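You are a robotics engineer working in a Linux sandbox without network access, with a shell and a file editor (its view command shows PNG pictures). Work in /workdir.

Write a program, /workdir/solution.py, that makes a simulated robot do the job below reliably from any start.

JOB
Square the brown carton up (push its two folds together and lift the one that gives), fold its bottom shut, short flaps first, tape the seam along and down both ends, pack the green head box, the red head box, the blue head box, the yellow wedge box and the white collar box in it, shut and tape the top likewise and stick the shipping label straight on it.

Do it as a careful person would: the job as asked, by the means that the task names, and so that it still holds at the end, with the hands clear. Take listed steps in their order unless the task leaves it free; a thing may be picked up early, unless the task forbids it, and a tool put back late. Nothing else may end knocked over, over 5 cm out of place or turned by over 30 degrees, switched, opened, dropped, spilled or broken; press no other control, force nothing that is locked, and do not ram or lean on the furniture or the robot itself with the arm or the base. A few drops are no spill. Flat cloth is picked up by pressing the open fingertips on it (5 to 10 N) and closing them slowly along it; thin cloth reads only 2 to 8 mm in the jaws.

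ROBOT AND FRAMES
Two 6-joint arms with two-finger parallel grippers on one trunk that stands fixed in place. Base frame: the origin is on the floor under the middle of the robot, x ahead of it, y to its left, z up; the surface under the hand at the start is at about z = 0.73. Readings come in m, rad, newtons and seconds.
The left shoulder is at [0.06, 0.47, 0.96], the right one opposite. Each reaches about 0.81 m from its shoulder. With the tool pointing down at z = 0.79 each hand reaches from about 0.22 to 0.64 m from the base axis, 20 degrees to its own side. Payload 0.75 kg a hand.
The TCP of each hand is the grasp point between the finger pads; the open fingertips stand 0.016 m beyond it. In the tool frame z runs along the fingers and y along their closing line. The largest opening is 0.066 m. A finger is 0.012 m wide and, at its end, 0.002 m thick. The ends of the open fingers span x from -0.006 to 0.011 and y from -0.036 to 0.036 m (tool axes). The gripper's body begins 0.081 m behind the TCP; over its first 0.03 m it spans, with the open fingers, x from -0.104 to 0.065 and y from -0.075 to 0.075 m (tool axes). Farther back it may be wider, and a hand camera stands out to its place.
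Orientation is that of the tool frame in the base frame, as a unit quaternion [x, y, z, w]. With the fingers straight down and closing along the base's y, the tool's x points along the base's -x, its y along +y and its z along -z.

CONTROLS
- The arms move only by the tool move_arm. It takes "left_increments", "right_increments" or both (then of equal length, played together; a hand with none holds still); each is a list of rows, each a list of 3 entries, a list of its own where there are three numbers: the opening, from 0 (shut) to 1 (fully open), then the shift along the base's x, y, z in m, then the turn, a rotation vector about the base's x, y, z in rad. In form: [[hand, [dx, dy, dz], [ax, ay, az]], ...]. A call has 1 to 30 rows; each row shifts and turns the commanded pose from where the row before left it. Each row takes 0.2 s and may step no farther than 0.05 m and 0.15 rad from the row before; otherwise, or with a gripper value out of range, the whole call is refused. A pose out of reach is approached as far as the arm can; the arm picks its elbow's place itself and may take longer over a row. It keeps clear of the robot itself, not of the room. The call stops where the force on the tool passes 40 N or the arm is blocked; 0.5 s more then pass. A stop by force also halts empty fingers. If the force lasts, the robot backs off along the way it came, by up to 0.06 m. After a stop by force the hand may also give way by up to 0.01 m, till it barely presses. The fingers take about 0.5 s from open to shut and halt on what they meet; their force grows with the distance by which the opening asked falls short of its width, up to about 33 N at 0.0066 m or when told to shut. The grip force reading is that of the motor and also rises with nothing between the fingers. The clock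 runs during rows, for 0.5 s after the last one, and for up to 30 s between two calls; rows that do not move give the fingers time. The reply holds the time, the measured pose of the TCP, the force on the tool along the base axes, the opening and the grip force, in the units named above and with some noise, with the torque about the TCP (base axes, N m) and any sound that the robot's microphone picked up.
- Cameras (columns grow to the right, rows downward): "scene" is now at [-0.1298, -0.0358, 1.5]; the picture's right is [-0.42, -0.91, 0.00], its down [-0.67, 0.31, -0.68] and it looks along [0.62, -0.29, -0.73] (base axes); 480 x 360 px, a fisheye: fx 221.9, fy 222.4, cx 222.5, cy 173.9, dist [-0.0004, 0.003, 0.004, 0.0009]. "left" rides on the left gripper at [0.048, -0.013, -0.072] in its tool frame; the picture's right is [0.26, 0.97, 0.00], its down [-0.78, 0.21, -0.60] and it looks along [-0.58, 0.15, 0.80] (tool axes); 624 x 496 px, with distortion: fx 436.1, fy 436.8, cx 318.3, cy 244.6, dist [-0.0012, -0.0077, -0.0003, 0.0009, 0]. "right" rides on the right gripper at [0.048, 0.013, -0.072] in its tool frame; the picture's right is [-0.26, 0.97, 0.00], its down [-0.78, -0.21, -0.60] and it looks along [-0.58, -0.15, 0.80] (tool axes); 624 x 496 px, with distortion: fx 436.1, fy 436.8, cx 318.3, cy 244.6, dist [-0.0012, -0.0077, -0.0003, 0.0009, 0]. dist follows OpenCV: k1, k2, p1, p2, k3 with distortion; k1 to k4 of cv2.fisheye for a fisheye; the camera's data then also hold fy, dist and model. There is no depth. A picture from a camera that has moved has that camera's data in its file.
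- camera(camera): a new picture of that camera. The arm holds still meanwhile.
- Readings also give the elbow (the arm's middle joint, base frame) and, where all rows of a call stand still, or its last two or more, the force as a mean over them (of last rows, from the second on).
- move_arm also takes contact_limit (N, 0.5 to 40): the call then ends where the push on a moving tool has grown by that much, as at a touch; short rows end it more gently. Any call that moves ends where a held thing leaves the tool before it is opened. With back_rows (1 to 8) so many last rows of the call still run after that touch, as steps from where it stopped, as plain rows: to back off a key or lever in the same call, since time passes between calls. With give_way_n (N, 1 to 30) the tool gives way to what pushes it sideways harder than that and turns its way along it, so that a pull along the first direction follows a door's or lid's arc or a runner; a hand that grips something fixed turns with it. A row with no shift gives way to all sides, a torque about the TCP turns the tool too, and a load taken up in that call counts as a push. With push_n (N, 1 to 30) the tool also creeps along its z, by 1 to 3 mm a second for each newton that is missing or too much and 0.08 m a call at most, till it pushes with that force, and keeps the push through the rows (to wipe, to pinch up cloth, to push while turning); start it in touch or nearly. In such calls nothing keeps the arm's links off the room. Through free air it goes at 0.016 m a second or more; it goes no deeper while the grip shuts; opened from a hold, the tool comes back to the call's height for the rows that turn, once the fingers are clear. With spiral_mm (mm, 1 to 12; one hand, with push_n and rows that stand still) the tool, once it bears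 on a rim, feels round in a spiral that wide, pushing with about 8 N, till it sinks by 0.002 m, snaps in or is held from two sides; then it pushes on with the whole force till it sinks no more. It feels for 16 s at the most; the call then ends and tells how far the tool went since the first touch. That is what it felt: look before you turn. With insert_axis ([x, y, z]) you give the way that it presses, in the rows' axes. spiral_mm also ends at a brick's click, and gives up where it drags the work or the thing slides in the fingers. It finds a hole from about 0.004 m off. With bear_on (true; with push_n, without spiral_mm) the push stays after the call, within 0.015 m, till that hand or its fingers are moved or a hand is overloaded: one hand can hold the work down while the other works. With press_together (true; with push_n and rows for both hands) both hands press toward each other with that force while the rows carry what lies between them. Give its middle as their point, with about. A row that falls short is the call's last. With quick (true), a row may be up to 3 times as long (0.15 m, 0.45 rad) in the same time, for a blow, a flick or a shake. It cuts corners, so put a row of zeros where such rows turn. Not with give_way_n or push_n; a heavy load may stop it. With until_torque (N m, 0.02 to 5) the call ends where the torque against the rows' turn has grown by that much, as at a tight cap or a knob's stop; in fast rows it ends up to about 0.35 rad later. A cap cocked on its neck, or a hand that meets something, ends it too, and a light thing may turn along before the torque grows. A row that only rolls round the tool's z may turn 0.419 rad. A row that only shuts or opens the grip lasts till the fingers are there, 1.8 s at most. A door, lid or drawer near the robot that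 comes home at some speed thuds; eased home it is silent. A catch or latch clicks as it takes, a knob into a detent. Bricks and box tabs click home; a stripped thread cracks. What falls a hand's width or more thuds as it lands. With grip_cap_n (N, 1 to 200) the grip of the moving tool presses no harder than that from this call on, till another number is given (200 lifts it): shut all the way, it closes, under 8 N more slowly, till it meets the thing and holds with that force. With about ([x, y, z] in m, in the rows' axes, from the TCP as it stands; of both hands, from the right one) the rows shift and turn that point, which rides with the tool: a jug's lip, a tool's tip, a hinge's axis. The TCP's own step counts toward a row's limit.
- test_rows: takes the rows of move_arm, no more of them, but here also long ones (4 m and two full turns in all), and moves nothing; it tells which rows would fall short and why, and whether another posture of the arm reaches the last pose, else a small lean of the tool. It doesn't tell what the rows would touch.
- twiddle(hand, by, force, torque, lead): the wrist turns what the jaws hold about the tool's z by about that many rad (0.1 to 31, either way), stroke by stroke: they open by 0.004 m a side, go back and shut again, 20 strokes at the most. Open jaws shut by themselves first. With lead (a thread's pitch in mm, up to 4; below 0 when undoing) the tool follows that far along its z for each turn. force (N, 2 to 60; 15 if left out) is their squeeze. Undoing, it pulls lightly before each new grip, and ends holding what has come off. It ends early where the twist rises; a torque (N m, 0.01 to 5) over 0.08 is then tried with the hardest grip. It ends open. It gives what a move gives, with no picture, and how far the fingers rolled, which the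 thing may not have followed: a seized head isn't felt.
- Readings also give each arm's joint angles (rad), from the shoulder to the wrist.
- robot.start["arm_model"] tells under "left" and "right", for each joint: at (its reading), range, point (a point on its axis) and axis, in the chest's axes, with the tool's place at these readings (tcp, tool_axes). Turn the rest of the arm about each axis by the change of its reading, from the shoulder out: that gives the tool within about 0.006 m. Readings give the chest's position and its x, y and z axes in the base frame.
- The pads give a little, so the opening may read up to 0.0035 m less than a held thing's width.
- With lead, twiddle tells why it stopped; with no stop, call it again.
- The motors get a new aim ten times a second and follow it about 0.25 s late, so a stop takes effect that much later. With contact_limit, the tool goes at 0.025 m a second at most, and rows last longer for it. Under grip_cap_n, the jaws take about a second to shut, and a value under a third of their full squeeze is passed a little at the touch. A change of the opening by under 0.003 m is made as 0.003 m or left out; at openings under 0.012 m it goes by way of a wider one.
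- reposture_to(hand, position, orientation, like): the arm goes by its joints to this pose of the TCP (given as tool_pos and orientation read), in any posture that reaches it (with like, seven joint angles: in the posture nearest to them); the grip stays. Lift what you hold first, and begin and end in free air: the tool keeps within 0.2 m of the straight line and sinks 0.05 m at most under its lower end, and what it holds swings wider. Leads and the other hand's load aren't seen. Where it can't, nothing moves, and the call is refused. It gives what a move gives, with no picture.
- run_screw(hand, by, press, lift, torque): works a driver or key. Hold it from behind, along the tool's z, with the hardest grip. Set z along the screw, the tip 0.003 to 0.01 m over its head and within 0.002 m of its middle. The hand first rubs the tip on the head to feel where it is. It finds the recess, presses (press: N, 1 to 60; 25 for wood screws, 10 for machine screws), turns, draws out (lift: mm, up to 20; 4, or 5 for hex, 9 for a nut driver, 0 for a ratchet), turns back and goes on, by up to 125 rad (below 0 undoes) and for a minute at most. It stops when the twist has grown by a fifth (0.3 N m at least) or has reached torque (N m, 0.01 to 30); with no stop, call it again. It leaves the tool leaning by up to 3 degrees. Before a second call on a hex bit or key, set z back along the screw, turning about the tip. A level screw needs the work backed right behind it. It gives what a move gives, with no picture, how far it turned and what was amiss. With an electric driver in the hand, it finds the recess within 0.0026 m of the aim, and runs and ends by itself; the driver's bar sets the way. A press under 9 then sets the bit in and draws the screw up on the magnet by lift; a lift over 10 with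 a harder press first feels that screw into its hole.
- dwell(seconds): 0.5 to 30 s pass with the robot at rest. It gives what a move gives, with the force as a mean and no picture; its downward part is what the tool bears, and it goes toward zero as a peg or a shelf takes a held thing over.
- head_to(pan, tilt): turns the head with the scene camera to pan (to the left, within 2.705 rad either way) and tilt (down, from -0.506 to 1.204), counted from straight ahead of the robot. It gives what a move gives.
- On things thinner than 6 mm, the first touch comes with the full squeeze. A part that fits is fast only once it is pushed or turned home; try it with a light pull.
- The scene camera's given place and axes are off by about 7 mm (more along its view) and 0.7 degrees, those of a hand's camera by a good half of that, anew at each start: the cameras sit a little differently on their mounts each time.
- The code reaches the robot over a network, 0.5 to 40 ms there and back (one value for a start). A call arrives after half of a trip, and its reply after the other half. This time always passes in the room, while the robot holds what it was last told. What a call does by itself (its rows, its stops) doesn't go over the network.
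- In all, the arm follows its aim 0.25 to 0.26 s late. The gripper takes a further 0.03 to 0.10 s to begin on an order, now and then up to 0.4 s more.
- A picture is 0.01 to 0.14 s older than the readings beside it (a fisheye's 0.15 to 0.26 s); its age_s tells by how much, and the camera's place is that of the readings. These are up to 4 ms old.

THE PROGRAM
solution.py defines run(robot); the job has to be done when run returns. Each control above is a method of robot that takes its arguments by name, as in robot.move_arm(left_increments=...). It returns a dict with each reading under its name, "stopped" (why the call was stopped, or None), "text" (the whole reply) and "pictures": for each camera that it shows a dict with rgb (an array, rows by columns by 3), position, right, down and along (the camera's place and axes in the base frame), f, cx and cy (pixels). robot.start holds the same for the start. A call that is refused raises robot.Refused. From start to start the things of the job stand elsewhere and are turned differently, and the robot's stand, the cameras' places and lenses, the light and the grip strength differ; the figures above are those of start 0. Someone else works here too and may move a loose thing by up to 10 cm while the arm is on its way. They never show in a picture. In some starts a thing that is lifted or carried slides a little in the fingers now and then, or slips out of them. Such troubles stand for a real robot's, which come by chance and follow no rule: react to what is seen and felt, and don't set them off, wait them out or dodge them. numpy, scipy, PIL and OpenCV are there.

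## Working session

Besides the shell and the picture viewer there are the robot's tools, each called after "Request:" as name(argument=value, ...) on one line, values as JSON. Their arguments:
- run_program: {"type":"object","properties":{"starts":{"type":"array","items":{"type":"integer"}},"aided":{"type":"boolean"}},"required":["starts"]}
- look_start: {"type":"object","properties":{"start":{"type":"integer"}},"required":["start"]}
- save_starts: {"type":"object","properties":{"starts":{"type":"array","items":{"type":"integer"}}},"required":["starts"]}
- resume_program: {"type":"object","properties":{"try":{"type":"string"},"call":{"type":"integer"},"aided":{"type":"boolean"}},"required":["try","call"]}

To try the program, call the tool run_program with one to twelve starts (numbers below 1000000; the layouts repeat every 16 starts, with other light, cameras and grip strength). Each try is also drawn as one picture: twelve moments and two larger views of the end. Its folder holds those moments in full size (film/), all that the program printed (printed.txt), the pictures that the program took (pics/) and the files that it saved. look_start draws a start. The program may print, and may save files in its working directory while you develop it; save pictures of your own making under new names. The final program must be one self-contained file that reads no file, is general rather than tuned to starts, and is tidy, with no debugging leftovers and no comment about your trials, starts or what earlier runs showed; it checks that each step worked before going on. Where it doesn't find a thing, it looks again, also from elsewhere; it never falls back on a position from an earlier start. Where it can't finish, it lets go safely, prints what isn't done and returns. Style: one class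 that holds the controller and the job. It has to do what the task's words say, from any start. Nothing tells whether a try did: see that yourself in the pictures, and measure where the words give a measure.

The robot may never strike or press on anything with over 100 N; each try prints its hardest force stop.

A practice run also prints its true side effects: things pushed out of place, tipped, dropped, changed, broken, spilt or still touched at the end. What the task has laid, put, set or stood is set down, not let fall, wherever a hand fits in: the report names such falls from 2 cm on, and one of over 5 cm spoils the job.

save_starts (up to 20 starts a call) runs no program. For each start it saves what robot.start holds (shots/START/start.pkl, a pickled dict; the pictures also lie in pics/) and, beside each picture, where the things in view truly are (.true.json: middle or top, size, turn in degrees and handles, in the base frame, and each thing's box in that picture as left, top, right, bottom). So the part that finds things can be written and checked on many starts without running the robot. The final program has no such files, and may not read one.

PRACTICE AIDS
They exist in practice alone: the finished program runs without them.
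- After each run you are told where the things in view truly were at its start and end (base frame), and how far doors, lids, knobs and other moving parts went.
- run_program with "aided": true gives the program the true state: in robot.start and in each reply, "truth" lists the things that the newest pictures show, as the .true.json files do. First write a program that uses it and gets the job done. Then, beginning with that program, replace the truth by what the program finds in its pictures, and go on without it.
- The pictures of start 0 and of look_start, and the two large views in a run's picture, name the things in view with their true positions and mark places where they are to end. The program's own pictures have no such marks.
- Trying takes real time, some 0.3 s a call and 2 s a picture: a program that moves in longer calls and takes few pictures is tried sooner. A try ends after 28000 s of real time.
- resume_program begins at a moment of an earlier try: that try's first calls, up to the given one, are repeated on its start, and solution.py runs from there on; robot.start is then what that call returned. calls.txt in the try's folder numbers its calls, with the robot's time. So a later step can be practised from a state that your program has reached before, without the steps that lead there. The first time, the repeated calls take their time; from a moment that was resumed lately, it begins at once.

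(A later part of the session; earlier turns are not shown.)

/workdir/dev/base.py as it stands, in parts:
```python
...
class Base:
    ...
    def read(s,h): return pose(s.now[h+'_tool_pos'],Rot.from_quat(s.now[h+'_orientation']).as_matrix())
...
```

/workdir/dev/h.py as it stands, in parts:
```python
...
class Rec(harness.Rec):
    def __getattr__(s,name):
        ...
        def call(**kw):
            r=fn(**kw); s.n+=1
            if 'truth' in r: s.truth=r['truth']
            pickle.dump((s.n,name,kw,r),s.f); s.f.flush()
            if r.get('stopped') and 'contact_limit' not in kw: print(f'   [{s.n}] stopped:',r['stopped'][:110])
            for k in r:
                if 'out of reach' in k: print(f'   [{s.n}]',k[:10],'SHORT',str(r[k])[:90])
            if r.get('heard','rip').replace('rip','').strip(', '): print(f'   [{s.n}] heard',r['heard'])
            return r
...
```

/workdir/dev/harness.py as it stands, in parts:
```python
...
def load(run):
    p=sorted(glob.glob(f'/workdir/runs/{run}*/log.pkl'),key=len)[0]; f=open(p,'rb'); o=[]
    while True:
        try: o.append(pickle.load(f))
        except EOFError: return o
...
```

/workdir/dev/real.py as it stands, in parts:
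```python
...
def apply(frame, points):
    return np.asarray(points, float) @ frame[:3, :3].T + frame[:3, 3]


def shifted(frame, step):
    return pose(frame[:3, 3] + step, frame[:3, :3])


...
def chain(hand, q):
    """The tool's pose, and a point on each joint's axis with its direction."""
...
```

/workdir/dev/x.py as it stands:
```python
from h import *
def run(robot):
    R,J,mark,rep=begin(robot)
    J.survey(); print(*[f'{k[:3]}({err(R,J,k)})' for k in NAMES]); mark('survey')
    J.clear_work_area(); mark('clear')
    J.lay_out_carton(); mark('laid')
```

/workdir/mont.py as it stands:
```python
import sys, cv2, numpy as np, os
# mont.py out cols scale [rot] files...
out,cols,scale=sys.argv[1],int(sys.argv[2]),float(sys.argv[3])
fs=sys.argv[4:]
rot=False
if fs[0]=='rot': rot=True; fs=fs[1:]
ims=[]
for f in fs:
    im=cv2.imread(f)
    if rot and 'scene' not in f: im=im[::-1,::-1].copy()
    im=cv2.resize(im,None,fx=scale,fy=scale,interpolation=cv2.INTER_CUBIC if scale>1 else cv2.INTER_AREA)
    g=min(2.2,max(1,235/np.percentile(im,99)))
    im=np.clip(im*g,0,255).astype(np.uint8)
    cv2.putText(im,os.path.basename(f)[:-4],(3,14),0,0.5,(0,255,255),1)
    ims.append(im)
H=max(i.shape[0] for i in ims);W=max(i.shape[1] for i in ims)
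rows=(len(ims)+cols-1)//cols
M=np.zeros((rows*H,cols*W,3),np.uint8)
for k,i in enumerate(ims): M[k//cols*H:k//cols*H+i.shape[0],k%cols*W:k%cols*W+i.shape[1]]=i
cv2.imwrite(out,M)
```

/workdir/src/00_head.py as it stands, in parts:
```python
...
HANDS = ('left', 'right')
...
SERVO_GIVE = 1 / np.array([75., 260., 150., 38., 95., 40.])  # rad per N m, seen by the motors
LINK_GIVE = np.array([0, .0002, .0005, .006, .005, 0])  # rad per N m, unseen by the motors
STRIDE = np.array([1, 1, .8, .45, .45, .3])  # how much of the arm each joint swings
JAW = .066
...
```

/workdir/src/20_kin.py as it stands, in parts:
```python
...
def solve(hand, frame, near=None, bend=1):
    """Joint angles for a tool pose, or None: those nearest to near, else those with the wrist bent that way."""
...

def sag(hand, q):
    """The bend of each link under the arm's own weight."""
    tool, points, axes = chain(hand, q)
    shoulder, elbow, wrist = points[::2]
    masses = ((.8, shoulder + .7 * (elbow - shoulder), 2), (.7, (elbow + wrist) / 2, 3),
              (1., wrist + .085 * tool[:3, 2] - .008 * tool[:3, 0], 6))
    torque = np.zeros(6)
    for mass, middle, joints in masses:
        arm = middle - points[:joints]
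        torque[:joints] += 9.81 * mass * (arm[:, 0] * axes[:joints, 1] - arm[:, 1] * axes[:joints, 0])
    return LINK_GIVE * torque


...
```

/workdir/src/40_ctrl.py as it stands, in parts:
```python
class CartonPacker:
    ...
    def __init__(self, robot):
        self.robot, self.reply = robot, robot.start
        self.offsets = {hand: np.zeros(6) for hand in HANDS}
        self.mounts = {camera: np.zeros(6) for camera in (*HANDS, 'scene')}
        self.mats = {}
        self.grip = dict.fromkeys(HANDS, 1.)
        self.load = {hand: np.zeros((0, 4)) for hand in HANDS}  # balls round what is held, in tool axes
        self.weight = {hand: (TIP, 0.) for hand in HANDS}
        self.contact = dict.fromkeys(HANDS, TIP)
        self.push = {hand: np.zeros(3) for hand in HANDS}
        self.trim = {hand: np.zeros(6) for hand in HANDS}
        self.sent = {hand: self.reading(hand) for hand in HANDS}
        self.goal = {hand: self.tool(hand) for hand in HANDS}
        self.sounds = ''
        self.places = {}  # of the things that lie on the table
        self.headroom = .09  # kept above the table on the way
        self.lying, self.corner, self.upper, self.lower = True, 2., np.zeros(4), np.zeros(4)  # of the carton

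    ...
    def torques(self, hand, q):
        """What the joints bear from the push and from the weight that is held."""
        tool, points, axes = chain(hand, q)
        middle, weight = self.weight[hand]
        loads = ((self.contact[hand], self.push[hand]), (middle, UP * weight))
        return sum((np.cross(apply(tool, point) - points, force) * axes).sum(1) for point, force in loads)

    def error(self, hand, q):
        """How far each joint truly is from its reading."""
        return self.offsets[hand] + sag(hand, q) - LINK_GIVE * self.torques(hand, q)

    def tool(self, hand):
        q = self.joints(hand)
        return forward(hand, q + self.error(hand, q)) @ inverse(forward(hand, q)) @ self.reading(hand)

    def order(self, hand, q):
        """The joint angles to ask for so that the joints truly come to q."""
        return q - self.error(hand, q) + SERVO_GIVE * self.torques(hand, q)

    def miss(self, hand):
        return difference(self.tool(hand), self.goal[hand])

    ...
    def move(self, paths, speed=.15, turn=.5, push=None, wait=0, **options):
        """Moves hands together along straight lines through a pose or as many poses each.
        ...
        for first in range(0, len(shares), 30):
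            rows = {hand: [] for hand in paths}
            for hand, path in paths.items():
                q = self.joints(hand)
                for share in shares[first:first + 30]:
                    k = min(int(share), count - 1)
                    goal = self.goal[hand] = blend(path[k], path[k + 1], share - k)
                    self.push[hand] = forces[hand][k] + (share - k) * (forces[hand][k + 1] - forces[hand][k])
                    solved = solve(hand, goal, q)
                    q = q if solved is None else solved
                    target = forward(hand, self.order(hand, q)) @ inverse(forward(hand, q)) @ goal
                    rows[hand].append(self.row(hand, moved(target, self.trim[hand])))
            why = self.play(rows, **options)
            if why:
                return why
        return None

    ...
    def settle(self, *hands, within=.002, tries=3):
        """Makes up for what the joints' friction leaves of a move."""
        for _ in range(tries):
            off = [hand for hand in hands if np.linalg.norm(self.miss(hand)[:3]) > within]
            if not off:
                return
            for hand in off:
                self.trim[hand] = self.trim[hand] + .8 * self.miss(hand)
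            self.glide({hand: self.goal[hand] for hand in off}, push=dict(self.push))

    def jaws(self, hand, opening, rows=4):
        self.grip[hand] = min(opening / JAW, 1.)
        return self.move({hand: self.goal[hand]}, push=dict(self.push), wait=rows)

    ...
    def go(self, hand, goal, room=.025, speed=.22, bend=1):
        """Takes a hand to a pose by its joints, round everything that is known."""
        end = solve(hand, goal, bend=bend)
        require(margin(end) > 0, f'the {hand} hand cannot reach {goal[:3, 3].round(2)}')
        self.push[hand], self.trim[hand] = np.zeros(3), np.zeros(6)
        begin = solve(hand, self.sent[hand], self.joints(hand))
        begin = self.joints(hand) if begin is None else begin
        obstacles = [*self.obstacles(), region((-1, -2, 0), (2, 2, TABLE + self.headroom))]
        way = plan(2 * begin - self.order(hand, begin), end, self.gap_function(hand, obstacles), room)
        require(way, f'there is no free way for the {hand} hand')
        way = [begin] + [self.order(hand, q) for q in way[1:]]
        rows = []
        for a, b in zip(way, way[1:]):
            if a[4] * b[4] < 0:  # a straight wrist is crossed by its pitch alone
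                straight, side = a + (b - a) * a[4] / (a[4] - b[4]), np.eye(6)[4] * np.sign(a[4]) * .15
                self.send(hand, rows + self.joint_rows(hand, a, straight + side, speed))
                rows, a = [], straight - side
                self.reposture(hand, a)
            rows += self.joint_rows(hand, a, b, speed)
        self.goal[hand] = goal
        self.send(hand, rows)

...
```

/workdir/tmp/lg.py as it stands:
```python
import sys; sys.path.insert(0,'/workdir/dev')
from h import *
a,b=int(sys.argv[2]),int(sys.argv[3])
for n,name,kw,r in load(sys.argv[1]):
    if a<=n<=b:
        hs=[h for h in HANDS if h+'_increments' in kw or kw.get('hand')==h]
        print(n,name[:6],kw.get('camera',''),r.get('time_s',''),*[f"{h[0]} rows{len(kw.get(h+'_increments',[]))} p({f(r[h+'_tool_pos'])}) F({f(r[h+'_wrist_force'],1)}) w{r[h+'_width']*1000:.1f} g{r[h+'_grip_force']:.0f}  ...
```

```bash
cd /workdir; cat > tmp/fr2.py <<'E'
import sys; sys.path.insert(0,'/workdir/dev')
from h import *
D=pickle.load(open('tmp/fr.pkl','rb'))
def grav(hand,q):
    tool, points, axes = chain(hand, q)
    shoulder, elbow, wrist = points[::2]
    masses = ((.8, shoulder + .7 * (elbow - shoulder), 2), (.7, (elbow + wrist) / 2, 3),
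              (1., wrist + .085 * tool[:3, 2] - .008 * tool[:3, 0], 6))
    torque = np.zeros(6)
    for mass, middle, joints in masses:
        arm = middle - points[:joints]
        torque[:joints] += 9.81 * mass * (arm[:, 0] * axes[:joints, 1] - arm[:, 1] * axes[:joints, 0])
    return torque
for j in range(6):
    A=[];B=[];I=[]
    for ri,l,dq,d1,e,q,nr in D:
        if abs(dq[j])<.03 or d1[j]*dq[j]<0 : continue
        g=grav('left' if l else 'right',q)[j]; s=np.sign(dq[j])
        A.append([1,g,s,s*abs(g)]); B.append(e[j]); I.append(ri*2+l)
    A=np.array(A);B=np.array(B);I=np.array(I)
    for sel,name in [(I>=0,'all')]+[(I==k,k) for k in range(4)]:
        if sel.sum()<6: continue
        w=np.ones(sel.sum())
        for _ in range(10):
            x=np.linalg.lstsq(A[sel]*w[:,None],B[sel]*w,rcond=None)[0]; r=B[sel]-A[sel]@x; w=1/np.sqrt(1+(r/.002)**2)
        print(j+1,name,sel.sum(),(x*1000).round(2),'med res',(np.median(abs(r))*1000).round(2),'g range',A[sel][:,1].min().round(2),A[sel][:,1].max().round(2))
E
python3 tmp/fr2.py; for r in 021 031 050 052; do echo "--- $r"; cat runs/$r*/x.py | head -70; done
```

```text
1 all 44 [-1.22  0.    4.01  0.  ] med res 2.73 g range 0.0 0.0
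1 0 8 [-2.    0.    4.66  0.  ] med res 1.46 g range 0.0 0.0
1 1 13 [-0.42  0.    3.05  0.  ] med res 2.43 g range 0.0 0.0
1 2 13 [-1.52  0.    4.44  0.  ] med res 1.51 g range 0.0 0.0
1 3 10 [-1.34  0.    3.62  0.  ] med res 3.57 g range 0.0 0.0
2 all 84 [ 2.3  -3.03  4.34  1.22] med res 2.85 g range 2.41 10.44
2 0 11 [-2.45 -2.21  0.81  1.64] med res 1.12 g range 2.43 9.41
2 1 27 [ 4.15 -3.26  5.57  1.02] med res 2.81 g range 3.04 10.44
2 2 18 [ 1.5  -3.01  4.95  1.27] med res 1.27 g range 2.41 9.43
2 3 28 [-2.81 -2.61 -6.13  2.74] med res 3.72 g range 3.07 10.08
3 all 53 [ 3.46 -3.84  2.55  2.  ] med res 2.15 g range 2.15 4.08
3 0 9 [ 41.93 -13.95  30.11  -4.29] med res 1.05 g range 2.4 4.03
3 1 19 [-2.81 -1.72 13.93 -1.83] med res 1.76 g range 2.81 4.03
3 2 11 [ 1.   -3.33 -1.31  2.8 ] med res 1.47 g range 2.5 4.08
3 3 14 [-20.12   2.17  25.87  -3.78] med res 1.26 g range 2.15 4.03
4 all 49 [  0.53 -10.8    4.27   2.33] med res 2.11 g range -0.49 0.48
4 1 13 [  0.43 -10.58   4.35   1.02] med res 0.86 g range -0.49 0.48
4 2 12 [-0.   -2.15 -0.23 22.77] med res 3.34 g range -0.39 0.36
4 3 19 [ -1.13 -19.8    3.25   2.39] med res 2.66 g range -0.49 0.48
5 all 78 [ 1.51 -9.98  3.72 -4.68] med res 2.67 g range -0.41 0.33
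5 0 7 [  0.72 -75.7    3.99 -67.65] med res 0.71 g range -0.4 0.07
5 1 30 [ 1.45 -8.59  3.35 -4.25] med res 1.9 g range -0.32 0.33
5 2 16 [  2.03 -13.32   4.07 -10.5 ] med res 2.1 g range -0.41 0.32
5 3 25 [ 2.33 -7.54  2.76 16.52] med res 3.12 g range -0.25 0.33
6 all 81 [  1.38 -27.04   5.31   9.31] med res 2.2 g range -0.03 0.05
6 0 9 [  1.81 -28.18   3.19  94.68] med res 0.84 g range -0.03 0.05
6 1 28 [  2.01 -74.95   4.13  77.03] med res 1.64 g range -0.03 0.05
6 2 17 [ 1.9   2.61  5.16 32.12] med res 2.91 g range -0.03 0.05
6 3 27 [   1.35 -119.93    5.95   85.3 ] med res 2.94 g range -0.03 0.05
--- 021
from job import *
def run(robot):
    R=Rec(robot); J=Job(R); restore(J,'020',42); rep=Job.rep=staticmethod(reporter(R,J)); J.see()
    d=lambda a:np.array([0,-np.cos(np.radians(a)),np.sin(np.radians(a))])
    T0=J.goal['right']; s0=J.shear; Q=lambda a:sh(T0,.15*(d(a)-d(s0)))
    J.move(right=[Q(a) for a in (135,140,146)],speed=.05,keep=True,wait=1); rep('max')
    J.move(right=[sh(Q(a),UP*.002) for a in range(140,88,-5)]+[sh(Q(90),UP*.04)],speed=.06,keep=True); J.see(); rep('free'); R.mark(J)
    J.tumble((.34,-.04,0),vis.carton()); J.see(); rep(); R.mark(J)
    W=J.rim()
    def at(h,a,r,tilt):
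        g=-SG[h]; f=np.radians(a); p=np.array([g*(.11-r*np.sin(f)+.005*np.cos(f)),0,-.004+r*np.cos(f)+.005*np.sin(f)])
        return W@tip(p,aim(180 if g>0 else 0,tilt,-90 if g>0 else 90))
    J.move(**{h:[sh(J.goal[h],UP*.05),sh(at(h,0,.05,35),W[:3,0]*.03*-SG[h])] for h in HANDS},grips={h:0 for h in HANDS}); J.settle(*HANDS); rep(); print([np.degrees(J.joints(h)).round() for h in HANDS]); R.mark(J)
    for top in (60,90,120):
        J.move(**{h:[at(h,a,.045,max(5,35-a*.3)) for a in range(0 if top==60 else top-70,top+1,10)] for h in HANDS},speed=.06,keep=True,wait=1); J.look('scene'); rep(top)
        J.move(**{h:[at(h,a,.045,max(5,35-a*.3)) for a in range(top,top-81,-10)] for h in HANDS},speed=.08,keep=True,wait=2); J.look('scene'); rep('free'); R.mark(J)
--- 031
from job import *
def run(robot):
    R=Rec(robot); J=Job(R); restore(J,'028',123); rep=Job.rep=staticmethod(reporter(R,J)); S={'left':-1,'right':1}
    def F(h,a,r): f=np.radians(a); return J.W[:3,:3]@[0,-S[h]*np.cos(f),-np.sin(f)]*(.05+.23*f)/r
    for a,r in ((15,.048),(35,.047),(55,.047),(72,.048),(90,.05)):
        J.ok(J.move(**{h:J.long(h,S[h],a,r) for h in HANDS},speed=.05,keep=True,push={h:F(h,a,r) for h in HANDS})); J.settle(*HANDS,tol=.005,n=2); J.see(); rep(a); assert 'Dry' in str(robot) or min(J.flaps['fb'],J.flaps['bb'])>a-25
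    R.dwell(seconds=10)
    J.ok(J.move(**{h:[J.long(h,S[h],70,.05),J.long(h,S[h],45,.052),sh(J.long(h,S[h],30,.06),UP*.04)] for h in HANDS},speed=.06,keep=True)); J.see(); rep('free'); assert 'Dry' in str(robot) or min(J.flaps['fb'],J.flaps['bb'])>40; J.W=J.rim(); R.mark(J)
    J.ok(J.move(**{h:sh(J.goal[h],UP*.01-J.W[:3,0]*SG[h]*.06) for h in HANDS},grips={'left':1}))
    G=pose([.32,-.584,.759],rz(10)); J.grip['right']=.7; H=pose([.052,0,-.005],aim(0,30,0)); J.TG=inv(H)
    J.ok(J.go("right",sh(G@H,UP*.07))); J.settle('right'); print('#',np.degrees(J.joints('right')).round())
    J.ok(J.move(right=G@H,speed=.08,keep=True)); J.settle('right',n=2)
    J.ok(J.move(grips={'right':0},wait=4,keep=True)); J.see(); rep('gun'); print(gunerr(R,J)); R.mark(J); J.W=J.rim()
    J.ok(J.move(left=J.hold(.06,.07))); J.settle('left')
    J.ok(J.move(left=J.hold(.06,.002),speed=.04,keep=True,push={'left':-UP*13})); J.see(); rep('hold'); R.mark(J)
    J.load['right']=np.column_stack([apply(J.TG,GUN[:,:3]),GUN[:,3]]); J.weight['right']=np.r_[apply(J.TG,[.1,.01,0]),5]; J.point['right']=apply(J.TG,ROL)
    N=np.array([.24,0,-.029]); P=[G@pose(N+[-.06*a/60,0,.002+.0003*a],ry(a))@pose(-N)@H for a in range(0,61,10)]
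    J.ok(J.move(right=sh(G@H,UP*.03),speed=.15)); J.ok(J.go('right',sh(P[-1],UP*.06))); J.see(); rep('up'); print(gunerr(R,J)); R.mark(J)
    t=J.W[:3,0]; at=lambda x,z,psi:gun(apply(J.W,[x,0,z]),t,psi)@H
    J.ok(J.go('right',at(-.16,-.05,15))); J.settle('right'); J.see(); rep('near'); print(gunerr(R,J)); R.mark(J)
--- 050
from job import *
def run(robot):
    R=Rec(robot); J=Job(R); restore(J,'044',223); rep,at,see=gunkit(R,J,HANDS); dry='Dry' in str(robot)
    carry(J,(.335,-.17,95),0,235); J.see(); rep('carried'); J.W=pose([.335,-.17,.902],rz(95)) if dry else J.rim(); t=J.W[:3,0]
    if dry: J.C=J.W@pose([0,0,-.048],rx(180))
    G=pose([.32,-.584,.759],rz(10))
    t=J.W[:3,0]; J.grip['right']=1; J.grip['left']=1
    J.ok(J.go('right',eye('right',apply(G,[.14,0,0]),.27,aim(0,0,0)))); J.look('right'); R.mark(J)
    if not dry: G=true_gun(R,G); print(G[:3])
    J.ok(J.go('left',J.hold(.07,.07))); J.settle('left')
    J.grip['right']=.7; H=pose([.052,0,-.005],aim(0,30,0)); J.TG=inv(H)
    J.ok(J.go("right",sh(G@H,UP*.07))); J.settle('right')
    J.ok(J.move(right=G@H,speed=.08,keep=True)); J.settle('right',n=2)
    J.ok(J.move(grips={'right':0},wait=4,keep=True)); J.look('right'); rep('gun'); R.mark(J)
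    J.ok(J.move(left=J.hold(.07,.002),speed=.04,keep=True,push={'left':-UP*13}))
    J.load['right']=np.column_stack([apply(J.TG,GUN[:,:3]),GUN[:,3]]); J.weight['right']=np.r_[apply(J.TG,[.1,.01,0]),5]; J.point['right']=apply(J.TG,ROL)
    N=np.array([.24,0,-.029]); P=[G@pose(N+[-.06*a/60,0,.002+.0003*a],ry(a))@pose(-N)@H for a in range(0,61,10)]
    J.ok(J.move(right=sh(G@H,UP*.03),speed=.15)); J.ok(J.go('right',sh(P[-1],UP*.06))); see('up')
    J.ok(J.go('right',at(-.16,-.05,0))); J.settle('right'); see('near'); J.look('right')
    J.ok(J.move(right=at(-.14,-.06,0),keep=True)); J.settle('right'); R.mark(J)
    J.ok(J.move(right=at(-.125,-.06,0),speed=.04,keep=True,push={'right':t*8},wait=4)); see('wall')
    J.ok(J.move(right=at(-.125,.008,0),speed=.04,keep=True,push={'right':t*6}))
    J.ok(J.move(right=[at(-.122,.022,0),at(-.10,.022,0)],speed=.04,keep=True)); J.settle('right'); see('corner')
    J.ok(J.move(right=at(-.1,.0135,0),speed=.04,keep=True,push={'right':-UP*8}))
    J.ok(J.move(right=at(-.01,.0135,0),speed=.04,keep=True,push={'right':-UP*8})); see('top')
    side=lambda z:J.W@tip([.08,-.058,z],aim(148,66,-40))
    J.ok(J.move(left=J.hold(.07,.03),speed=.04,keep=True)); J.ok(J.move(left=[J.hold(.1,.04),side(.035)],grips={'left':.15})); J.settle('left')
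    J.ok(J.move(left=side(.002),speed=.04,keep=True,push={'left':-UP*11}))
    J.ok(J.move(right=at(.105,.0135,0),speed=.04,keep=True,push={'right':-UP*7})); see('top',1); R.mark(J)
    J.ok(J.move(right=[at(.125,.018,-8),at(.14,.005,-15),at(.14,-.008,-20)],speed=.04,keep=True)); J.settle('right'); see('over',1); R.mark(J)
    for z in (-.01,-.025,-.04,-.06):
        J.ok(J.move(right=at(.125,z,-20),speed=.04,keep=True,push={'right':-t*6})); see(z,z<-.03)
    print('#',np.degrees(J.joints('right')).round()); R.mark(J)
--- 052
from job import *
BOX={'green head box':(.092,.03,.03,3),'red head box':(.098,.033,.033,4),'blue head box':(.104,.035,.035,5),'yellow wedge box':(.07,.04,.03,1),'white collar box':(.08,.045,.028,1)}
def run(robot):
    R=Rec(robot); J=Job(R); restore(J,'048',238); rep,at,see=gunkit(R,J,HANDS); dry='Dry' in str(robot); J.W=J.rim()
    S={'left':1,'right':-1}; N=lambda W,o:W@tip([-.1135-o,0,-.04],aim(0,60,0)); to=pose([.33,-.075,J.W[2,3]],rz(97))
    J.ok(J.move(left=sh(J.goal['left'],UP*.1+Y*.06))); J.grip['right']=1; J.ok(J.go('right',N(J.W,.02))); J.ok(J.move(right=[N(J.W,0),N(to,0)],speed=.05)); J.ok(J.move(right=N(to,.03),grips={'right':0})); J.see(); rep('nudged')
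    if dry: Job.see=lambda s:0; J.C=to@pose([0,0,-.048])
    J.W=J.rim()
    def outer(h,a,r=.047):
        f=np.radians(a); return J.W@tip([0,S[h]*(.077+r*np.sin(f)-.006*np.cos(f)),r*np.cos(f)+.003*np.sin(f)],aim(180 if h=='left' else 0,32,0))
    def F(h,a,r=.047): f=np.radians(a); return J.W[:3,:3]@[0,S[h]*np.cos(f),-np.sin(f)]*(.05+.23*f)/r
    J.ok(J.move(**{h:sh(J.goal[h],UP*.08) for h in HANDS}))
    for h in HANDS: J.ok(J.go(h,sh(outer(h,-20),UP*.06)))
    J.ok(J.move(**{h:outer(h,-15) for h in HANDS},speed=.1)); J.settle(*HANDS); J.see(); rep('in')
    for a in (15,35,55,75):
        J.ok(J.move(**{h:outer(h,a) for h in HANDS},speed=.05,keep=True,push={h:F(h,a) for h in HANDS})); J.settle(*HANDS,tol=.005,n=2); rep(a)
    R.dwell(seconds=12); J.see()
    J.ok(J.move(**{h:[outer(h,55),outer(h,25),sh(outer(h,10),UP*.06)] for h in HANDS},speed=.06,keep=True)); J.see(); rep('free')
    J.ok(J.go('right',pose([.33,-.42,1.0],aim(0,0,0)))); R.mark(J)
    boxes={k:R.T().get(k) for k in BOX}; print(boxes)
    for name,lane,lean,floor in (('green head box',.052,20,.737),('red head box',-.0505,-20,.737),('blue head box',0,0,.737)):
        L,w,hh,m=BOX[name]; t=boxes[name]; B=pose(t['centre'],rz(t['yaw'])); up=(.022 if lean else .031)-hh/2
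        opts=[B@pose([0,0,up],aim(a,20,0)) for a in (0,180)]; G=max(opts,key=lambda G:margin(ik('left',G,flip=1))); print('#',name,[margin(ik('left',G,flip=1)) for G in opts])
        J.grip['left']=(w+.022)/.066; J.ok(J.go('left',sh(G,UP*.06))); J.settle('left'); J.ok(J.move(left=G,speed=.08,keep=True)); J.settle('left',n=2)
        J.ok(J.move(grips={'left':0},wait=4,keep=True)); J.weight['left']=np.r_[0,0,0,m]; J.ok(J.move(left=sh(G,UP*.05),speed=.1,keep=True)); rep('lifted')
        J.load['left']=np.array([[*apply(inv(G)@B,[x,0,0]),.024] for x in (-L/2+.015,0,L/2-.015)])
        J.see(); J.W=J.rim(); s=np.sign(lean)
        P=J.W@pose([.01,lane-s*w/2,floor-J.W[2,3]],rx(lean))@pose([0,s*w/2,hh/2+up],aim(180,20,0)); lift=lambda z,t:sh(P,UP*(z-P[2,3])-J.W[:3,1]*s*.015)@pose(R=ry(-t)); top=lift(.935,12); mid=lift(.86,4)
        J.ok(J.go('left',top)); J.settle('left'); J.ok(J.move(left=[mid,sh(P,UP*.05-J.W[:3,1]*s*.015),sh(P,UP*.012)],speed=.1,keep=True)); J.settle('left'); rep('low'); J.look('left')
        J.ok(J.move(left=sh(P,-UP*.002),speed=.04,keep=True)); J.weight['left']=np.zeros(4); J.ok(J.move(left=P,keep=True)); rep('down')
        J.ok(J.move(grips={'left':(w+.008)/.066},wait=3,keep=True)); J.load['left']=None
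        J.ok(J.move(left=[sh(P,UP*.04),mid,top],speed=.1,keep=True)); J.look('left'); J.see(); rep('out'); t=R.T().get(name)
        if t: print('   ',(apply(inv(J.rim()),t['centre'])*1000).round(),t['yaw'],t['tilt'])
        R.mark(J)
```

```bash
cd /workdir; for r in 017 020; do echo "--- $r"; cat runs/$r*/x.py | head -70; cat runs/$r*/printed.txt | cut -c1-200; done; cat runs/021*/printed.txt | cut -c1-200 | head -5; cat p.sh v.sh z.sh
```

```text
--- 017
from base import *
from harness import *
def run(robot):
    R=Rec(robot); J=Base(R); cal0(J); rep=reporter(R,J)
    def wall(): return R.T()['brown carton left wall']
    fl=np.array([.355,-.03,.73]); fr=np.array([.355,-.40,.73]); u=np.array([0,1.,0])
    RL=lambda t:aim(-90,t,-90); RR=aim(90,25,90)
    J.move(left=[tip([.355,.06,.9],aim(-90,10,-45)),tip(fl+u*.012+UP*.03,RL(25))],right=[tip([.355,-.44,.88],aim(45,10,45)),tip(fr-u*.012+UP*.03,RR)],grips={'left':0,'right':0})
    J.move(left=tip(fl+u*.012+UP*.012,RL(25)),right=tip(fr-u*.012+UP*.012,RR),speed=.1); J.settle('left','right',n=2)
    z={}
    for h in HANDS:
        J.move(**{h:sh(J.goal[h],-UP*.03)},speed=.02,contact_limit=4,keep=True); z[h]=apply(J.tool(h),[.0035,0,.017])[2]
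    print(z,np.degrees(J.joints('left')),np.degrees(J.joints('right'))); fl[2]=z['left']-.002; fr[2]=z['right']+.003
    J.move(left=tip(fl+u*.005,RL(25)),right=tip(fr-u*.005,RR),speed=.03); J.settle('right',n=2,tol=.001); J.look('scene'); R.mark(J)
    X=np.array([1.,0,0]); L=lambda f,t=25:tip(fl+f/24*(-u*.018-X*.014),RL(t))
    arc=lambda a:.15*np.array([0,np.cos(np.radians(2))-np.cos(np.radians(a)),np.sin(np.radians(a))-np.sin(np.radians(2))])
    Q=lambda f,a:tip(fr+f/24*(u*.037-X*.012)+arc(a)-UP*.00008*a,RR)
    J.move(left=L(24),right=Q(24,2),speed=.03,keep=True); rep(wall()['now'])
    for f,a in ((24,5),(24,9),(22,14),(19,22),(15,32),(12,45)):
        J.move(left=L(f),right=Q(f,a),speed=.03,keep=True); rep(a)
    R.mark(J)
    J.move(left=L(10,48),right=Q(10,47),speed=.05,turn=.3,keep=True); rep()
    for a in (60,75,90,100):
        J.move(left=L(7,48),right=[Q(7,a-7),Q(7,a)] if 0 else Q(7,a),speed=.05,keep=True); rep(a)
    J.look('scene'); R.mark(J)
    J.move(right=sh(J.goal['right'],-u*.08),speed=.04); rep('free'); R.dwell(seconds=5); rep(); R.dwell(seconds=20); rep(); J.look('scene'); R.mark(J)
   [5] stopped: stopped in row 6 (left hand): the force on the tool changed by as much as was asked; the commanded pose now lies on the row's line, as far along as the tool got
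   [6] stopped: stopped in row 6 (right hand): the force on the tool changed by as much as was asked; the commanded pose now lies on the row's line, as far along as the tool got
{'left': np.float64(0.7272973547760964), 'right': np.float64(0.7302124589731651)} [53.1132 48.5868 80.5006 27.6739 33.4034 32.3721] [ -7.2193  26.4134 131.3219  50.3057  35.1796 -45.7793]
== mark  call 10 t=12.2 real=19
11 2.0 L(365 -19 742) e(21 22 2) F(-8 28 15) w0 R(360 -405 748) e(13 -35 -0) F(1 -24 -1) w0 | fw(360 -137 732) y-91 t0 lw:2
12 5 L(365 -19 742) e(21 22 2) F(-8 27 16) w0 R(362 -405 754) e(15 -35 -2) F(2 -23 -3) w0 | fw(361 -137 732) y-91 t0 lw:4
13 9 L(366 -19 742) e(21 22 2) F(-8 28 15) w0 R(363 -404 766) e(16 -35 -0) F(2 -24 -2) w0 | fw(361 -137 732) y-91 t0 lw:9
14 14 L(366 -19 743) e(20 20 2) F(-6 22 15) w0 R(361 -401 779) e(14 -33 0) F(0 -22 -1) w0 | fw(361 -137 732) y-91 t0 lw:14
15 22 L(366 -19 743) e(19 18 2) F(-2 17 11) w0 R(361 -396 799) e(12 -29 1) F(-0 -19 2) w0 | fw(361 -138 732) y-91 t0 lw:22
16 32 L(366 -19 742) e(17 15 2) F(-1 14 13) w0 R(361 -386 821) e(10 -25 1) F(-1 -18 5) w0 | fw(361 -138 732) y-91 t0 lw:31
17 45 L(366 -19 742) e(15 13 2) F(-0 11 11) w0 R(362 -366 849) e(10 -21 3) F(-4 -16 9) w0 | fw(361 -139 732) y-91 t0 lw:45
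== mark  call 17 t=21.7 real=42
18  L(368 -14 739) e(16 11 2) F(-0 10 4) w0 R(363 -362 852) e(9 -18 2) F(-3 -12 8) w0 | fw(362 -138 732) y-91 t0 lw:47
19 60 L(368 -14 739) e(13 8 2) F(-1 6 4) w0 R(359 -329 869) e(4 -8 0) F(-0 -5 0) w0 | fw(362 -139 732) y-92 t0 lw:62
20 75 L(368 -14 739) e(13 8 2) F(-0 4 3) w0 R(358 -290 882) e(3 -5 -0) F(-1 -3 -2) w0 | fw(362 -139 733) y-92 t0 lw:79
21 90 L(367 -15 739) e(13 8 2) F(0 4 3) w0 R(358 -253 887) e(3 -6 1) F(-4 -4 1) w0 | fw(362 -140 737) y-92 t2 lw:92
22 100 L(369 -13 739) e(15 9 3) F(-0 11 2) w0 R(365 -242 880) e(10 -22 -3) F(-5 -14 0) w0 | fw(366 -139 734) y-90 t1 lw:98
== mark  call 23 t=28.7 real=60
24 free L(366 -16 739) e(11 7 2) F(0 3 3) w0 R(355 -301 880) e(0 -0 -3) F(4 1 -1) w0 | fw(359 -141 736) y-92 t2 lw:73
25  L(366 -16 739) e(11 7 2) F(0 3 3) w0 R(355 -301 880) e(0 -0 -3) F(4 1 -1) w0 | fw(359 -142 736) y-92 t2 lw:74
26  L(366 -16 739) e(11 7 2) F(0 3 3) w0 R(355 -301 880) e(0 -0 -3) F(4 1 -1) w0 | fw(358 -143 736) y-92 t2 lw:74
== mark  call 27 t=31.2 real=115
........................................................................................................................................................................................................
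--- 020
from base import *
from harness import *
def run(robot):
    R=Rec(robot); J=Base(R); restore(J,'017',27); rep=reporter(R,J); Y=np.array([0,1.,0])
    L0=J.tool('left')
    J.move(left=sh(L0,Y*.005),right=sh(J.goal['right'],-Y*.06),speed=.06); J.look('scene'); rep('free')
    C,s0,_=true_carton(R); x=C[0,3]; yf=C[1,3]+np.cos(np.radians(s0))*.075
    d=lambda a:np.array([0,-np.cos(np.radians(a)),np.sin(np.radians(a))])
    A=np.array([x,yf+.11,.7335]); B=A-Y*.22
    Q=lambda a,p,dz,t=18:tip(B+d(a)*.15+UP*(.0035+dz)+Y*(.066+p),aim(90,t,90),(.0035,.033,.017))
    print(apply(Q(s0,0,0),[0,-.033,.017]),apply(Q(s0,0,0),[0,.033,.017]))
    J.move(right=[sh(J.goal['right'],UP*.03),Q(s0,-.02,.05),Q(s0,-.015,.006)],grips={'right':1}); J.settle('right'); rep('ready'); R.mark(J)
    J.move(left=sh(L0,-Y*.004-UP*.002),right=Q(s0,.012,.006),speed=.05,keep=True); rep()
    for a in (55,70,85,95):
        J.move(right=Q(a,.012,.003),speed=.05,keep=True); rep(a)
    J.move(right=Q(95,.006,-.004),speed=.03,keep=True); rep('pin')
    J.move(left=[sh(L0,Y*.05+UP*.01),sh(L0,Y*.2+UP*.15)]); rep('left gone'); J.look('scene'); R.mark(J)
    J.move(right=Q(100,.004,-.004,3),speed=.05,turn=.3,keep=True); rep()
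    for top in (125,140,155):
        J.move(right=[Q(a,.002,-.004,3) for a in range(105,top+1,5)] if top==125 else [Q(a,0,-.004,3) for a in range(int(s1)+2,top+1,2)],speed=.05,keep=True); J.look('scene'); rep(top); R.mark(J)
        J.move(right=[Q(a,0,-.002,3) for a in range(top,95,-5)]+[Q(95,0,.03,3)],speed=.05,keep=True); J.look('scene'); rep('free'); R.mark(J)
        C,s1,_=true_carton(R); B=np.array([C[0,3],C[1,3]+np.cos(np.radians(s1))*.075-.11,.7335])
        if s1<85: break
        J.move(right=[Q(s1,0,.02,3),Q(s1,0,-.004,3)],speed=.05,keep=True)
29 free L(362 -17 739) e(-4 -6 0) F(3 -5 0) w0 R(356 -359 881) e(1 1 -2) F(4 0 -1) w0 | C(357 -201 781) x(2 100 0) z(100 -2 0) sh39.19999999999999 
[ 0.3603 -0.3659  0.8114] [ 0.3603 -0.3031  0.8318]
31 ready L(362 -16 739) e(-4 -5 -0) F(2 -5 -0) w0 R(362 -355 843) e(1 -0 -0) F(0 -0 2) w66 | C(357 -201 781) x(2 100 0) z(100 -2 0) sh39.19999999999999 
== mark  call 31 t=61.3 real=9
32  L(368 -16 739) e(2 4 2) F(-3 7 3) w0 R(357 -335 841) e(-3 -7 -3) F(-3 -6 4) w66 | C(357 -197 783) x(2 100 0) z(100 -2 0) sh40.599999999999994 
33 55 L(373 -13 739) e(7 8 2) F(-3 9 4) w0 R(360 -310 861) e(-1 -12 -8) F(-3 -11 8) w66 | C(359 -182 793) x(2 100 -0) z(100 -2 -0) sh52.0 
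34 70 L(374 -12 739) e(9 8 2) F(-4 10 6) w0 R(362 -271 884) e(2 -8 -3) F(-1 -5 7) w66 | C(362 -162 804) x(2 100 0) z(100 -2 0) sh70.0 
35 85 L(374 -12 739) e(9 8 2) F(-4 9 6) w0 R(362 -230 893) e(2 -5 -2) F(-2 -5 6) w66 | C(362 -139 809) x(2 100 1) z(100 -2 0) sh88.3 
36 95 L(374 -12 739) e(9 8 2) F(-2 8 3) w0 R(362 -207 892) e(2 -9 -3) F(-4 -8 7) w66 | C(362 -127 809) x(2 100 1) z(100 -2 0) sh98.6 
37 pin L(374 -12 739) e(9 8 2) F(-3 10 3) w0 R(363 -206 892) e(3 -2 3) F(-2 -5 15) w66 | C(362 -127 809) x(2 100 1) z(100 -2 -0) sh99.0 
38 left gone L(368 178 891) e(3 -6 2) F(3 -2 -2) w0 R(363 -203 890) e(3 1 2) F(2 0 8) w66 | C(362 -125 807) x(2 100 -0) z(100 -2 0) sh100.1 
== mark  call 39 t=70.4 real=33
40  L(367 179 891) e(1 -5 2) F(4 -1 -3) w0 R(363 -191 897) e(3 -0 1) F(1 -1 8) w66 | C(362 -120 806) x(2 100 -0) z(100 -2 0) sh104.1 
42 125 L(367 179 891) e(1 -5 2) F(2 -2 -3) w0 R(359 -135 867) e(-2 -2 -4) F(-2 -2 3) w66 | C(356 -95 791) x(1 100 -0) z(100 -1 0) sh130.4 
== mark  call 42 t=73.9 real=42
44 free L(367 179 891) e(1 -5 2) F(3 -1 -2) w0 R(355 -207 916) e(-6 0 -16) F(0 1 -1) w66 | C(353 -168 805) x(1 100 -0) z(100 -1 0) sh72.4 
== mark  call 44 t=76.6 real=49
........................................................................................................................................................................................................
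44 max L(367 179 891) e(1 -5 2) F(3 -2 -2) w0 R(367 -106 857) e(7 -1 16) F(-5 -10 23) w65 | C(365 -71 786) x(2 100 -0) z(100 -2 0) sh135.0 
46 free L(367 179 891) e(1 -4 2) F(2 -2 -1) w0 R(354 -230 932) e(-6 0 -15) F(0 -0 -2) w66 | C(354 -151 808) x(-0 100 -0) z(100 0 0) sh83.7 
== mark  call 46 t=79.9 real=15
   [47] left hand SHORT: row 19 (row 19: joint 6 at its end ; short by 0.008 m and 0.105 rad)
   [48] left hand SHORT: row 1 (row 1: joint 6 at its end ; short by 0.015 m and 0.035 rad)
#!/bin/bash
R=$(ls -d /workdir/runs/${RUN}* | tail -1); echo $R $(date +%T); grep -v '^          ' $R/printed.txt | grep -v 'changed by as much as was asked' | cut -c1-${W:-220}
#!/bin/bash
# v.sh cols scale [first [count]] : montage of the newest run's pictures
rm -f /workdir/tmp/a.png; R=$(ls -d /workdir/runs/${RUN}* | tail -1); F=($(ls $R/pics/*.png | grep -v '/000_' | grep -E "${ONLY:-.}"))
python3 /workdir/mont.py /workdir/tmp/a.png $1 $2 rot ${F[@]:${3:-0}:${4:-99}}
#!/bin/bash
# z.sh x y w h scale [first [count]] : zoomed crops of the newest run's scene pictures
R=$(ls -d /workdir/runs/${RUN}* | tail -1); F=($(ls $R/pics/*.png | grep -v '/000_' | grep -E "${ONLY:-scene}"))
python3 - $1 $2 $3 $4 $5 ${F[@]:${6:-0}:${7:-99}} <<'P'
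import sys,cv2,numpy as np,os
x,y,w,h=map(int,sys.argv[1:5]); s=float(sys.argv[5]); o=[]
for f in sys.argv[6:]:
    im=cv2.imread(f)
    if 'scene' not in f: im=im[::-1,::-1]
    im=cv2.resize(im[y:y+h,x:x+w],None,fx=s,fy=s,interpolation=cv2.INTER_CUBIC); im=np.clip(im*min(2.2,max(1,235/np.percentile(im,99))),0,255).astype(np.uint8)
    cv2.putText(im,os.path.basename(f)[:3],(3,14),0,.5,(0,255,255)); o.append(im)
c=max(1,min(len(o),int(1400//(w*s)))); o+=[o[0]*0]*(-len(o)%c)
cv2.imwrite('/workdir/tmp/a.png',np.vstack([np.hstack(o[i:i+c]) for i in range(0,len(o),c)]))
P
```

```bash
cd /workdir; python3 - <<'E'
import re
p='src/00_head.py'; s=open(p).read()
s=s.replace("""STRIDE =""","""DROOP = np.array([0, .0027, .0028, .01, .01, 0])  # rad per N m of the arm's own weight
STICTION = np.array([.003, .003, .002, .003, .003, .004])  # rad, and rad per N m below
LOADED_STICTION = np.array([0, .0009, .0015, 0, 0, 0])
STRIDE =""")
open(p,'w').write(s)
p='src/20_kin.py'; s=open(p).read()
s=s.replace('''def sag(hand, q):
    """The bend of each link under the arm's own weight."""''','''def gravity(hand, q):
    """The torque of the arm's own weight on each joint."""''').replace("return LINK_GIVE * torque","return torque")
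open(p,'w').write(s)
p='src/40_ctrl.py'; s=open(p).read()
s=s.replace("self.offsets[hand] + sag(hand, q) - LINK_GIVE * self.torques(hand, q)","self.offsets[hand] + LINK_GIVE * (gravity(hand, q) - self.torques(hand, q))")
s=s.replace("""        return q - self.error(hand, q) + SERVO_GIVE * self.torques(hand, q)
""","""        weight = gravity(hand, q)
        friction = (STICTION + LOADED_STICTION * np.abs(weight)) * self.drift[hand]
        return q - self.error(hand, q) + SERVO_GIVE * self.torques(hand, q) - DROOP * weight + friction

    def note_turn(self, hand, turn):
        self.drift[hand] = np.clip(self.drift[hand] + turn / .004, -1, 1)
""")
s=s.replace("""        self.sent = {""","""        self.drift = {hand: np.zeros(6) for hand in HANDS}  # the way each joint turned last, from -1 to 1
        self.sent = {""")
s=s.replace("""                q = self.joints(hand)
                for share in shares[first:first + 30]:""","""                q = self.posture(hand, self.goal[hand])
                for share in shares[first:first + 30]:""")
s=s.replace("""                    solved = solve(hand, goal, q)
                    q = q if solved is None else solved
""","""                    q, before = self.posture(hand, goal, q), q
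                    self.note_turn(hand, q - before)
""")
s=s.replace("""    def miss(self, hand):""","""    def posture(self, hand, frame, near=None):
        near = self.joints(hand) if near is None else near
        q = solve(hand, frame, near)
        return near if q is None else q

    def miss(self, hand):""")
s=s.replace("""                self.trim[hand] = self.trim[hand] + .8 * self.miss(hand)
""","""                self.note_turn(hand, self.posture(hand, self.goal[hand]) - self.posture(hand, self.tool(hand)))
                self.trim[hand] = self.trim[hand] + .75 * self.miss(hand)
""")
s=s.replace("""        begin = solve(hand, self.sent[hand], self.joints(hand))
        begin = self.joints(hand) if begin is None else begin
""","""        begin = self.posture(hand, self.sent[hand])
""")
s=s.replace("""        way = [begin] + [self.order""","""        self.note_turn(hand, way[-1] - way[-2])
        way = [begin] + [self.order""")
s=s.replace("""    def jaws(self""","""    def touch(self, hand, step, force=4):
        """Moves slowly by a step at the most, till the hand meets something; returns where its contact then is."""
        met = self.move({hand: shifted(self.goal[hand], step)}, speed=.02, contact_limit=force)
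        return apply(self.tool(hand), self.contact[hand]) if met else None

    def jaws(self""")
open(p,'w').write(s)
E
grep -n "sag(" src/*.py; python3 tmp/lg.py 056_start4 94 110 | cut -c1-250; cat runs/056_start4/printed.txt | tail -12 | cut -c1-220;  cat runs/056_start1/printed.txt | tail -8 | cut -c1-220
```

```text
src/20_kin.py:49:def sag(hand, q):
src/40_ctrl.py:44:        return self.offsets[hand] + sag(hand, q) - LINK_GIVE * self.torques(hand, q)
94 camera scene   
95 camera scene   
96 move_a  161.6 r rows11 p(346 -402 808) F(0 0 1) w0.0 g20 q(15 13 127 -4 46 12)  
97 move_a  162.8 r rows3 p(345 -400 760) F(0 -0 2) w0.0 g20 q(15 22 128 -4 37 13)  
98 move_a  163.9 r rows3 p(345 -400 756) F(-6 -4 37) w0.0 g19 q(15 22 128 -4 36 13)  
99 move_a  164.9 r rows14 p(345 -399 757) F(0 2 2) w0.0 g0 q(16 22 128 -4 36 14) stopped in row 3 (right hand): the force on the tool passed  
gre(-4,1,0) red(-3,2,-0) blu(-5,3,-1) yel(-4,1,4) whi(-1,3,-3) lab(-2,-1,1) car(-7,1,-1) gun(-10,1,-1)
== survey @29 t=63.1 real=87
32 refind red left True 410 120 95 err -4,-1,-1
48 refind green left True 527 79 121 err -3,-2,-0
63 refind blue left True 270 -22 45 err -4,4,-1
79 refind yellow right True 449 -71 74 err -4,-3,-1
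== clear @94 t=157.6 real=194
95 see 0.95 true(364 -356 736 h63 c2 t0) t[? ? 0 ?] err(-8 1 -0 h-1) est c2 [0 0 0 0]
98 pressed L(295 548 1027) e(-1 -2 -6) F(1 0 -0) w59 R(329 -406 743) e(-1 -3 7) F(-6 -4 37) w0 | true(364 -356 737 h63 c2 t2) t[? ? 0 0] err(-8 1 -1 h-1) est c2 [0 0 0 0]
   [99] stopped: stopped in row 3 (right hand): the force on the tool passed its limit at 42 N (the readings are from after the
FAILED RuntimeError('a move was cut short (stopped in row 3 (right hand): the force on the tool passed its limit at 42 N (the readings are from after the stop); the commanded pose is now the measured one)') ['run:6', 'la
                                                                                                                                                                                                                            
== clear @79 t=138.4 real=174
80 see 0.95 true(399 -35 732 h0 c90 t0) t[? ? ? ?] err(15 -151 4 h99) est c2 [0 0 -0 0]
86 pressed L(329 -32 737) e(-1 1 1) F(-1 1 12) w0 R(422 -242 742) e(-1 -1 6) F(-3 -3 28) w0 | true(411 -185 736 h99 c2 t0) b[0 ? 0 0] err(3 -1 -0 h-1) est c2 [0 0 -0 0]
87 dragged L(293 -49 737) e(20 8 1) F(5 -0 14) w0 R(356 -271 743) e(16 3 7) F(10 4 17) w0 | true(353 -214 736 h92 c2 t0) b[0 ? 0 0] err(61 28 -0 h7) est c2 [0 0 -0 0]
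88 settled L(288 -50 737) e(16 7 1) F(7 1 14) w0 R(352 -272 742) e(12 2 7) F(12 3 24) w0 | true(350 -215 736 h92 c2 t0) b[0 ? 0 0] err(64 29 -0 h7) est c2 [0 0 -0 0]
90 see 0.98 true(328 -219 736 h92 c2 t0) b[0 ? 0 0] err(1 0 -0 h-1) est c2 [0 0 -0 0]
== laid @90 t=156.6 real=195
                                                                                                                                                                                                                              File "<stdin>", line 49
    s=s.replace("""    def jaws(self""","""    def touch(self, hand, step, force=4):
                                        ^^^^^^^^^^^^^^^^^^^^^^^^^^^^^^^^^^^^^^^^^^^^
SyntaxError: invalid syntax. Perhaps you forgot a comma?
```

```bash
cd /workdir; cat > tmp/st.py <<'E'
import sys,glob,re,collections; sys.path.insert(0,'/workdir/dev')
from h import *
c=collections.Counter(); ex={}
for p in glob.glob('runs/*/log.pkl'):
    try: L=load(p.split('/')[1])
    except Exception: continue
    for n,name,kw,r in L:
        t=r.get('stopped')
        if t: k=re.sub(r'[\d.]+','#',t).replace('left','H').replace('right','H'); c[k]+=1; ex[k]=(p.split('/')[1],n,list(kw))
        for k in r:
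            if 'out of reach' in k: k=re.sub(r'[\d.]+','#',k+str(r[k])[-60:]).replace('left','H').replace('right','H')[:150]; c[k]+=1; ex[k]=(p.split('/')[1],n)
for k,v in c.most_common(14): print(v,k,ex[k])
E
python3 tmp/st.py
```

```text
13 stopped in row # (H hand): the force on the tool changed by as much as was asked; the commanded pose now lies on the row's line, as far along as the tool got ('007_start0', 26, ['right_increments', 'contact_limit'])
13 stopped in row # (H hand): the force on the tool passed its limit at # N (the readings are from after the stop); the commanded pose is now the measured one ('005_start0', 24, ['right_increments'])
13 H hand out of reach, approached as far as the arm can end (# is at the shoulder); short by # m and # rad) ('024_start0', 65)
5 H hand out of reach, approached as far as the arm canthat pose from this posture; short by # m and # rad) ('014_start0', 12)
5 H hand out of reach, approached as far as the arm cans end (# is at the shoulder); short by # m and # rad) ('009_start0', 86)
3 H hand out of reach, approached as far as the arm canrow #: the arm is stretched; short by # m and # rad) ('021_start0', 67)
2 H hand out of reach, approached as far as the arm cants end (# is at the shoulder); short by # m and # rad) ('021_start0', 49)
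2 H hand out of reach, approached as far as the arm can(row #: the arm is stretched; short by # m and # rad) ('021_start0', 65)
1 H hand out of reach, approached as far as the arm can would meet the robot's body; short by # m and # rad) ('006_start12', 74)
1 stopped in row # (H hand): the held thing H the tool; the commanded pose is now the measured one ('039_start0', 210, ['right_increments'])
1 H hand out of reach, approached as far as the arm canwould meet the robot's body; short by # m and # rad) ('006_start0', 74)
1 H hand out of reach, approached as far as the arm can that pose from this posture; short by # m and # rad) ('012_start0', 10)
1 stopped in row # (H hand): the arm was blocked; the commanded pose is now the measured one ('010_start0', 24, ['left_increments', 'right_increments'])
1 stopped (H hand): the force on the tool passed its limit at # N (the readings are from after the stop); the commanded pose is now the measured one ('030_start0', 141, ['seconds'])
```

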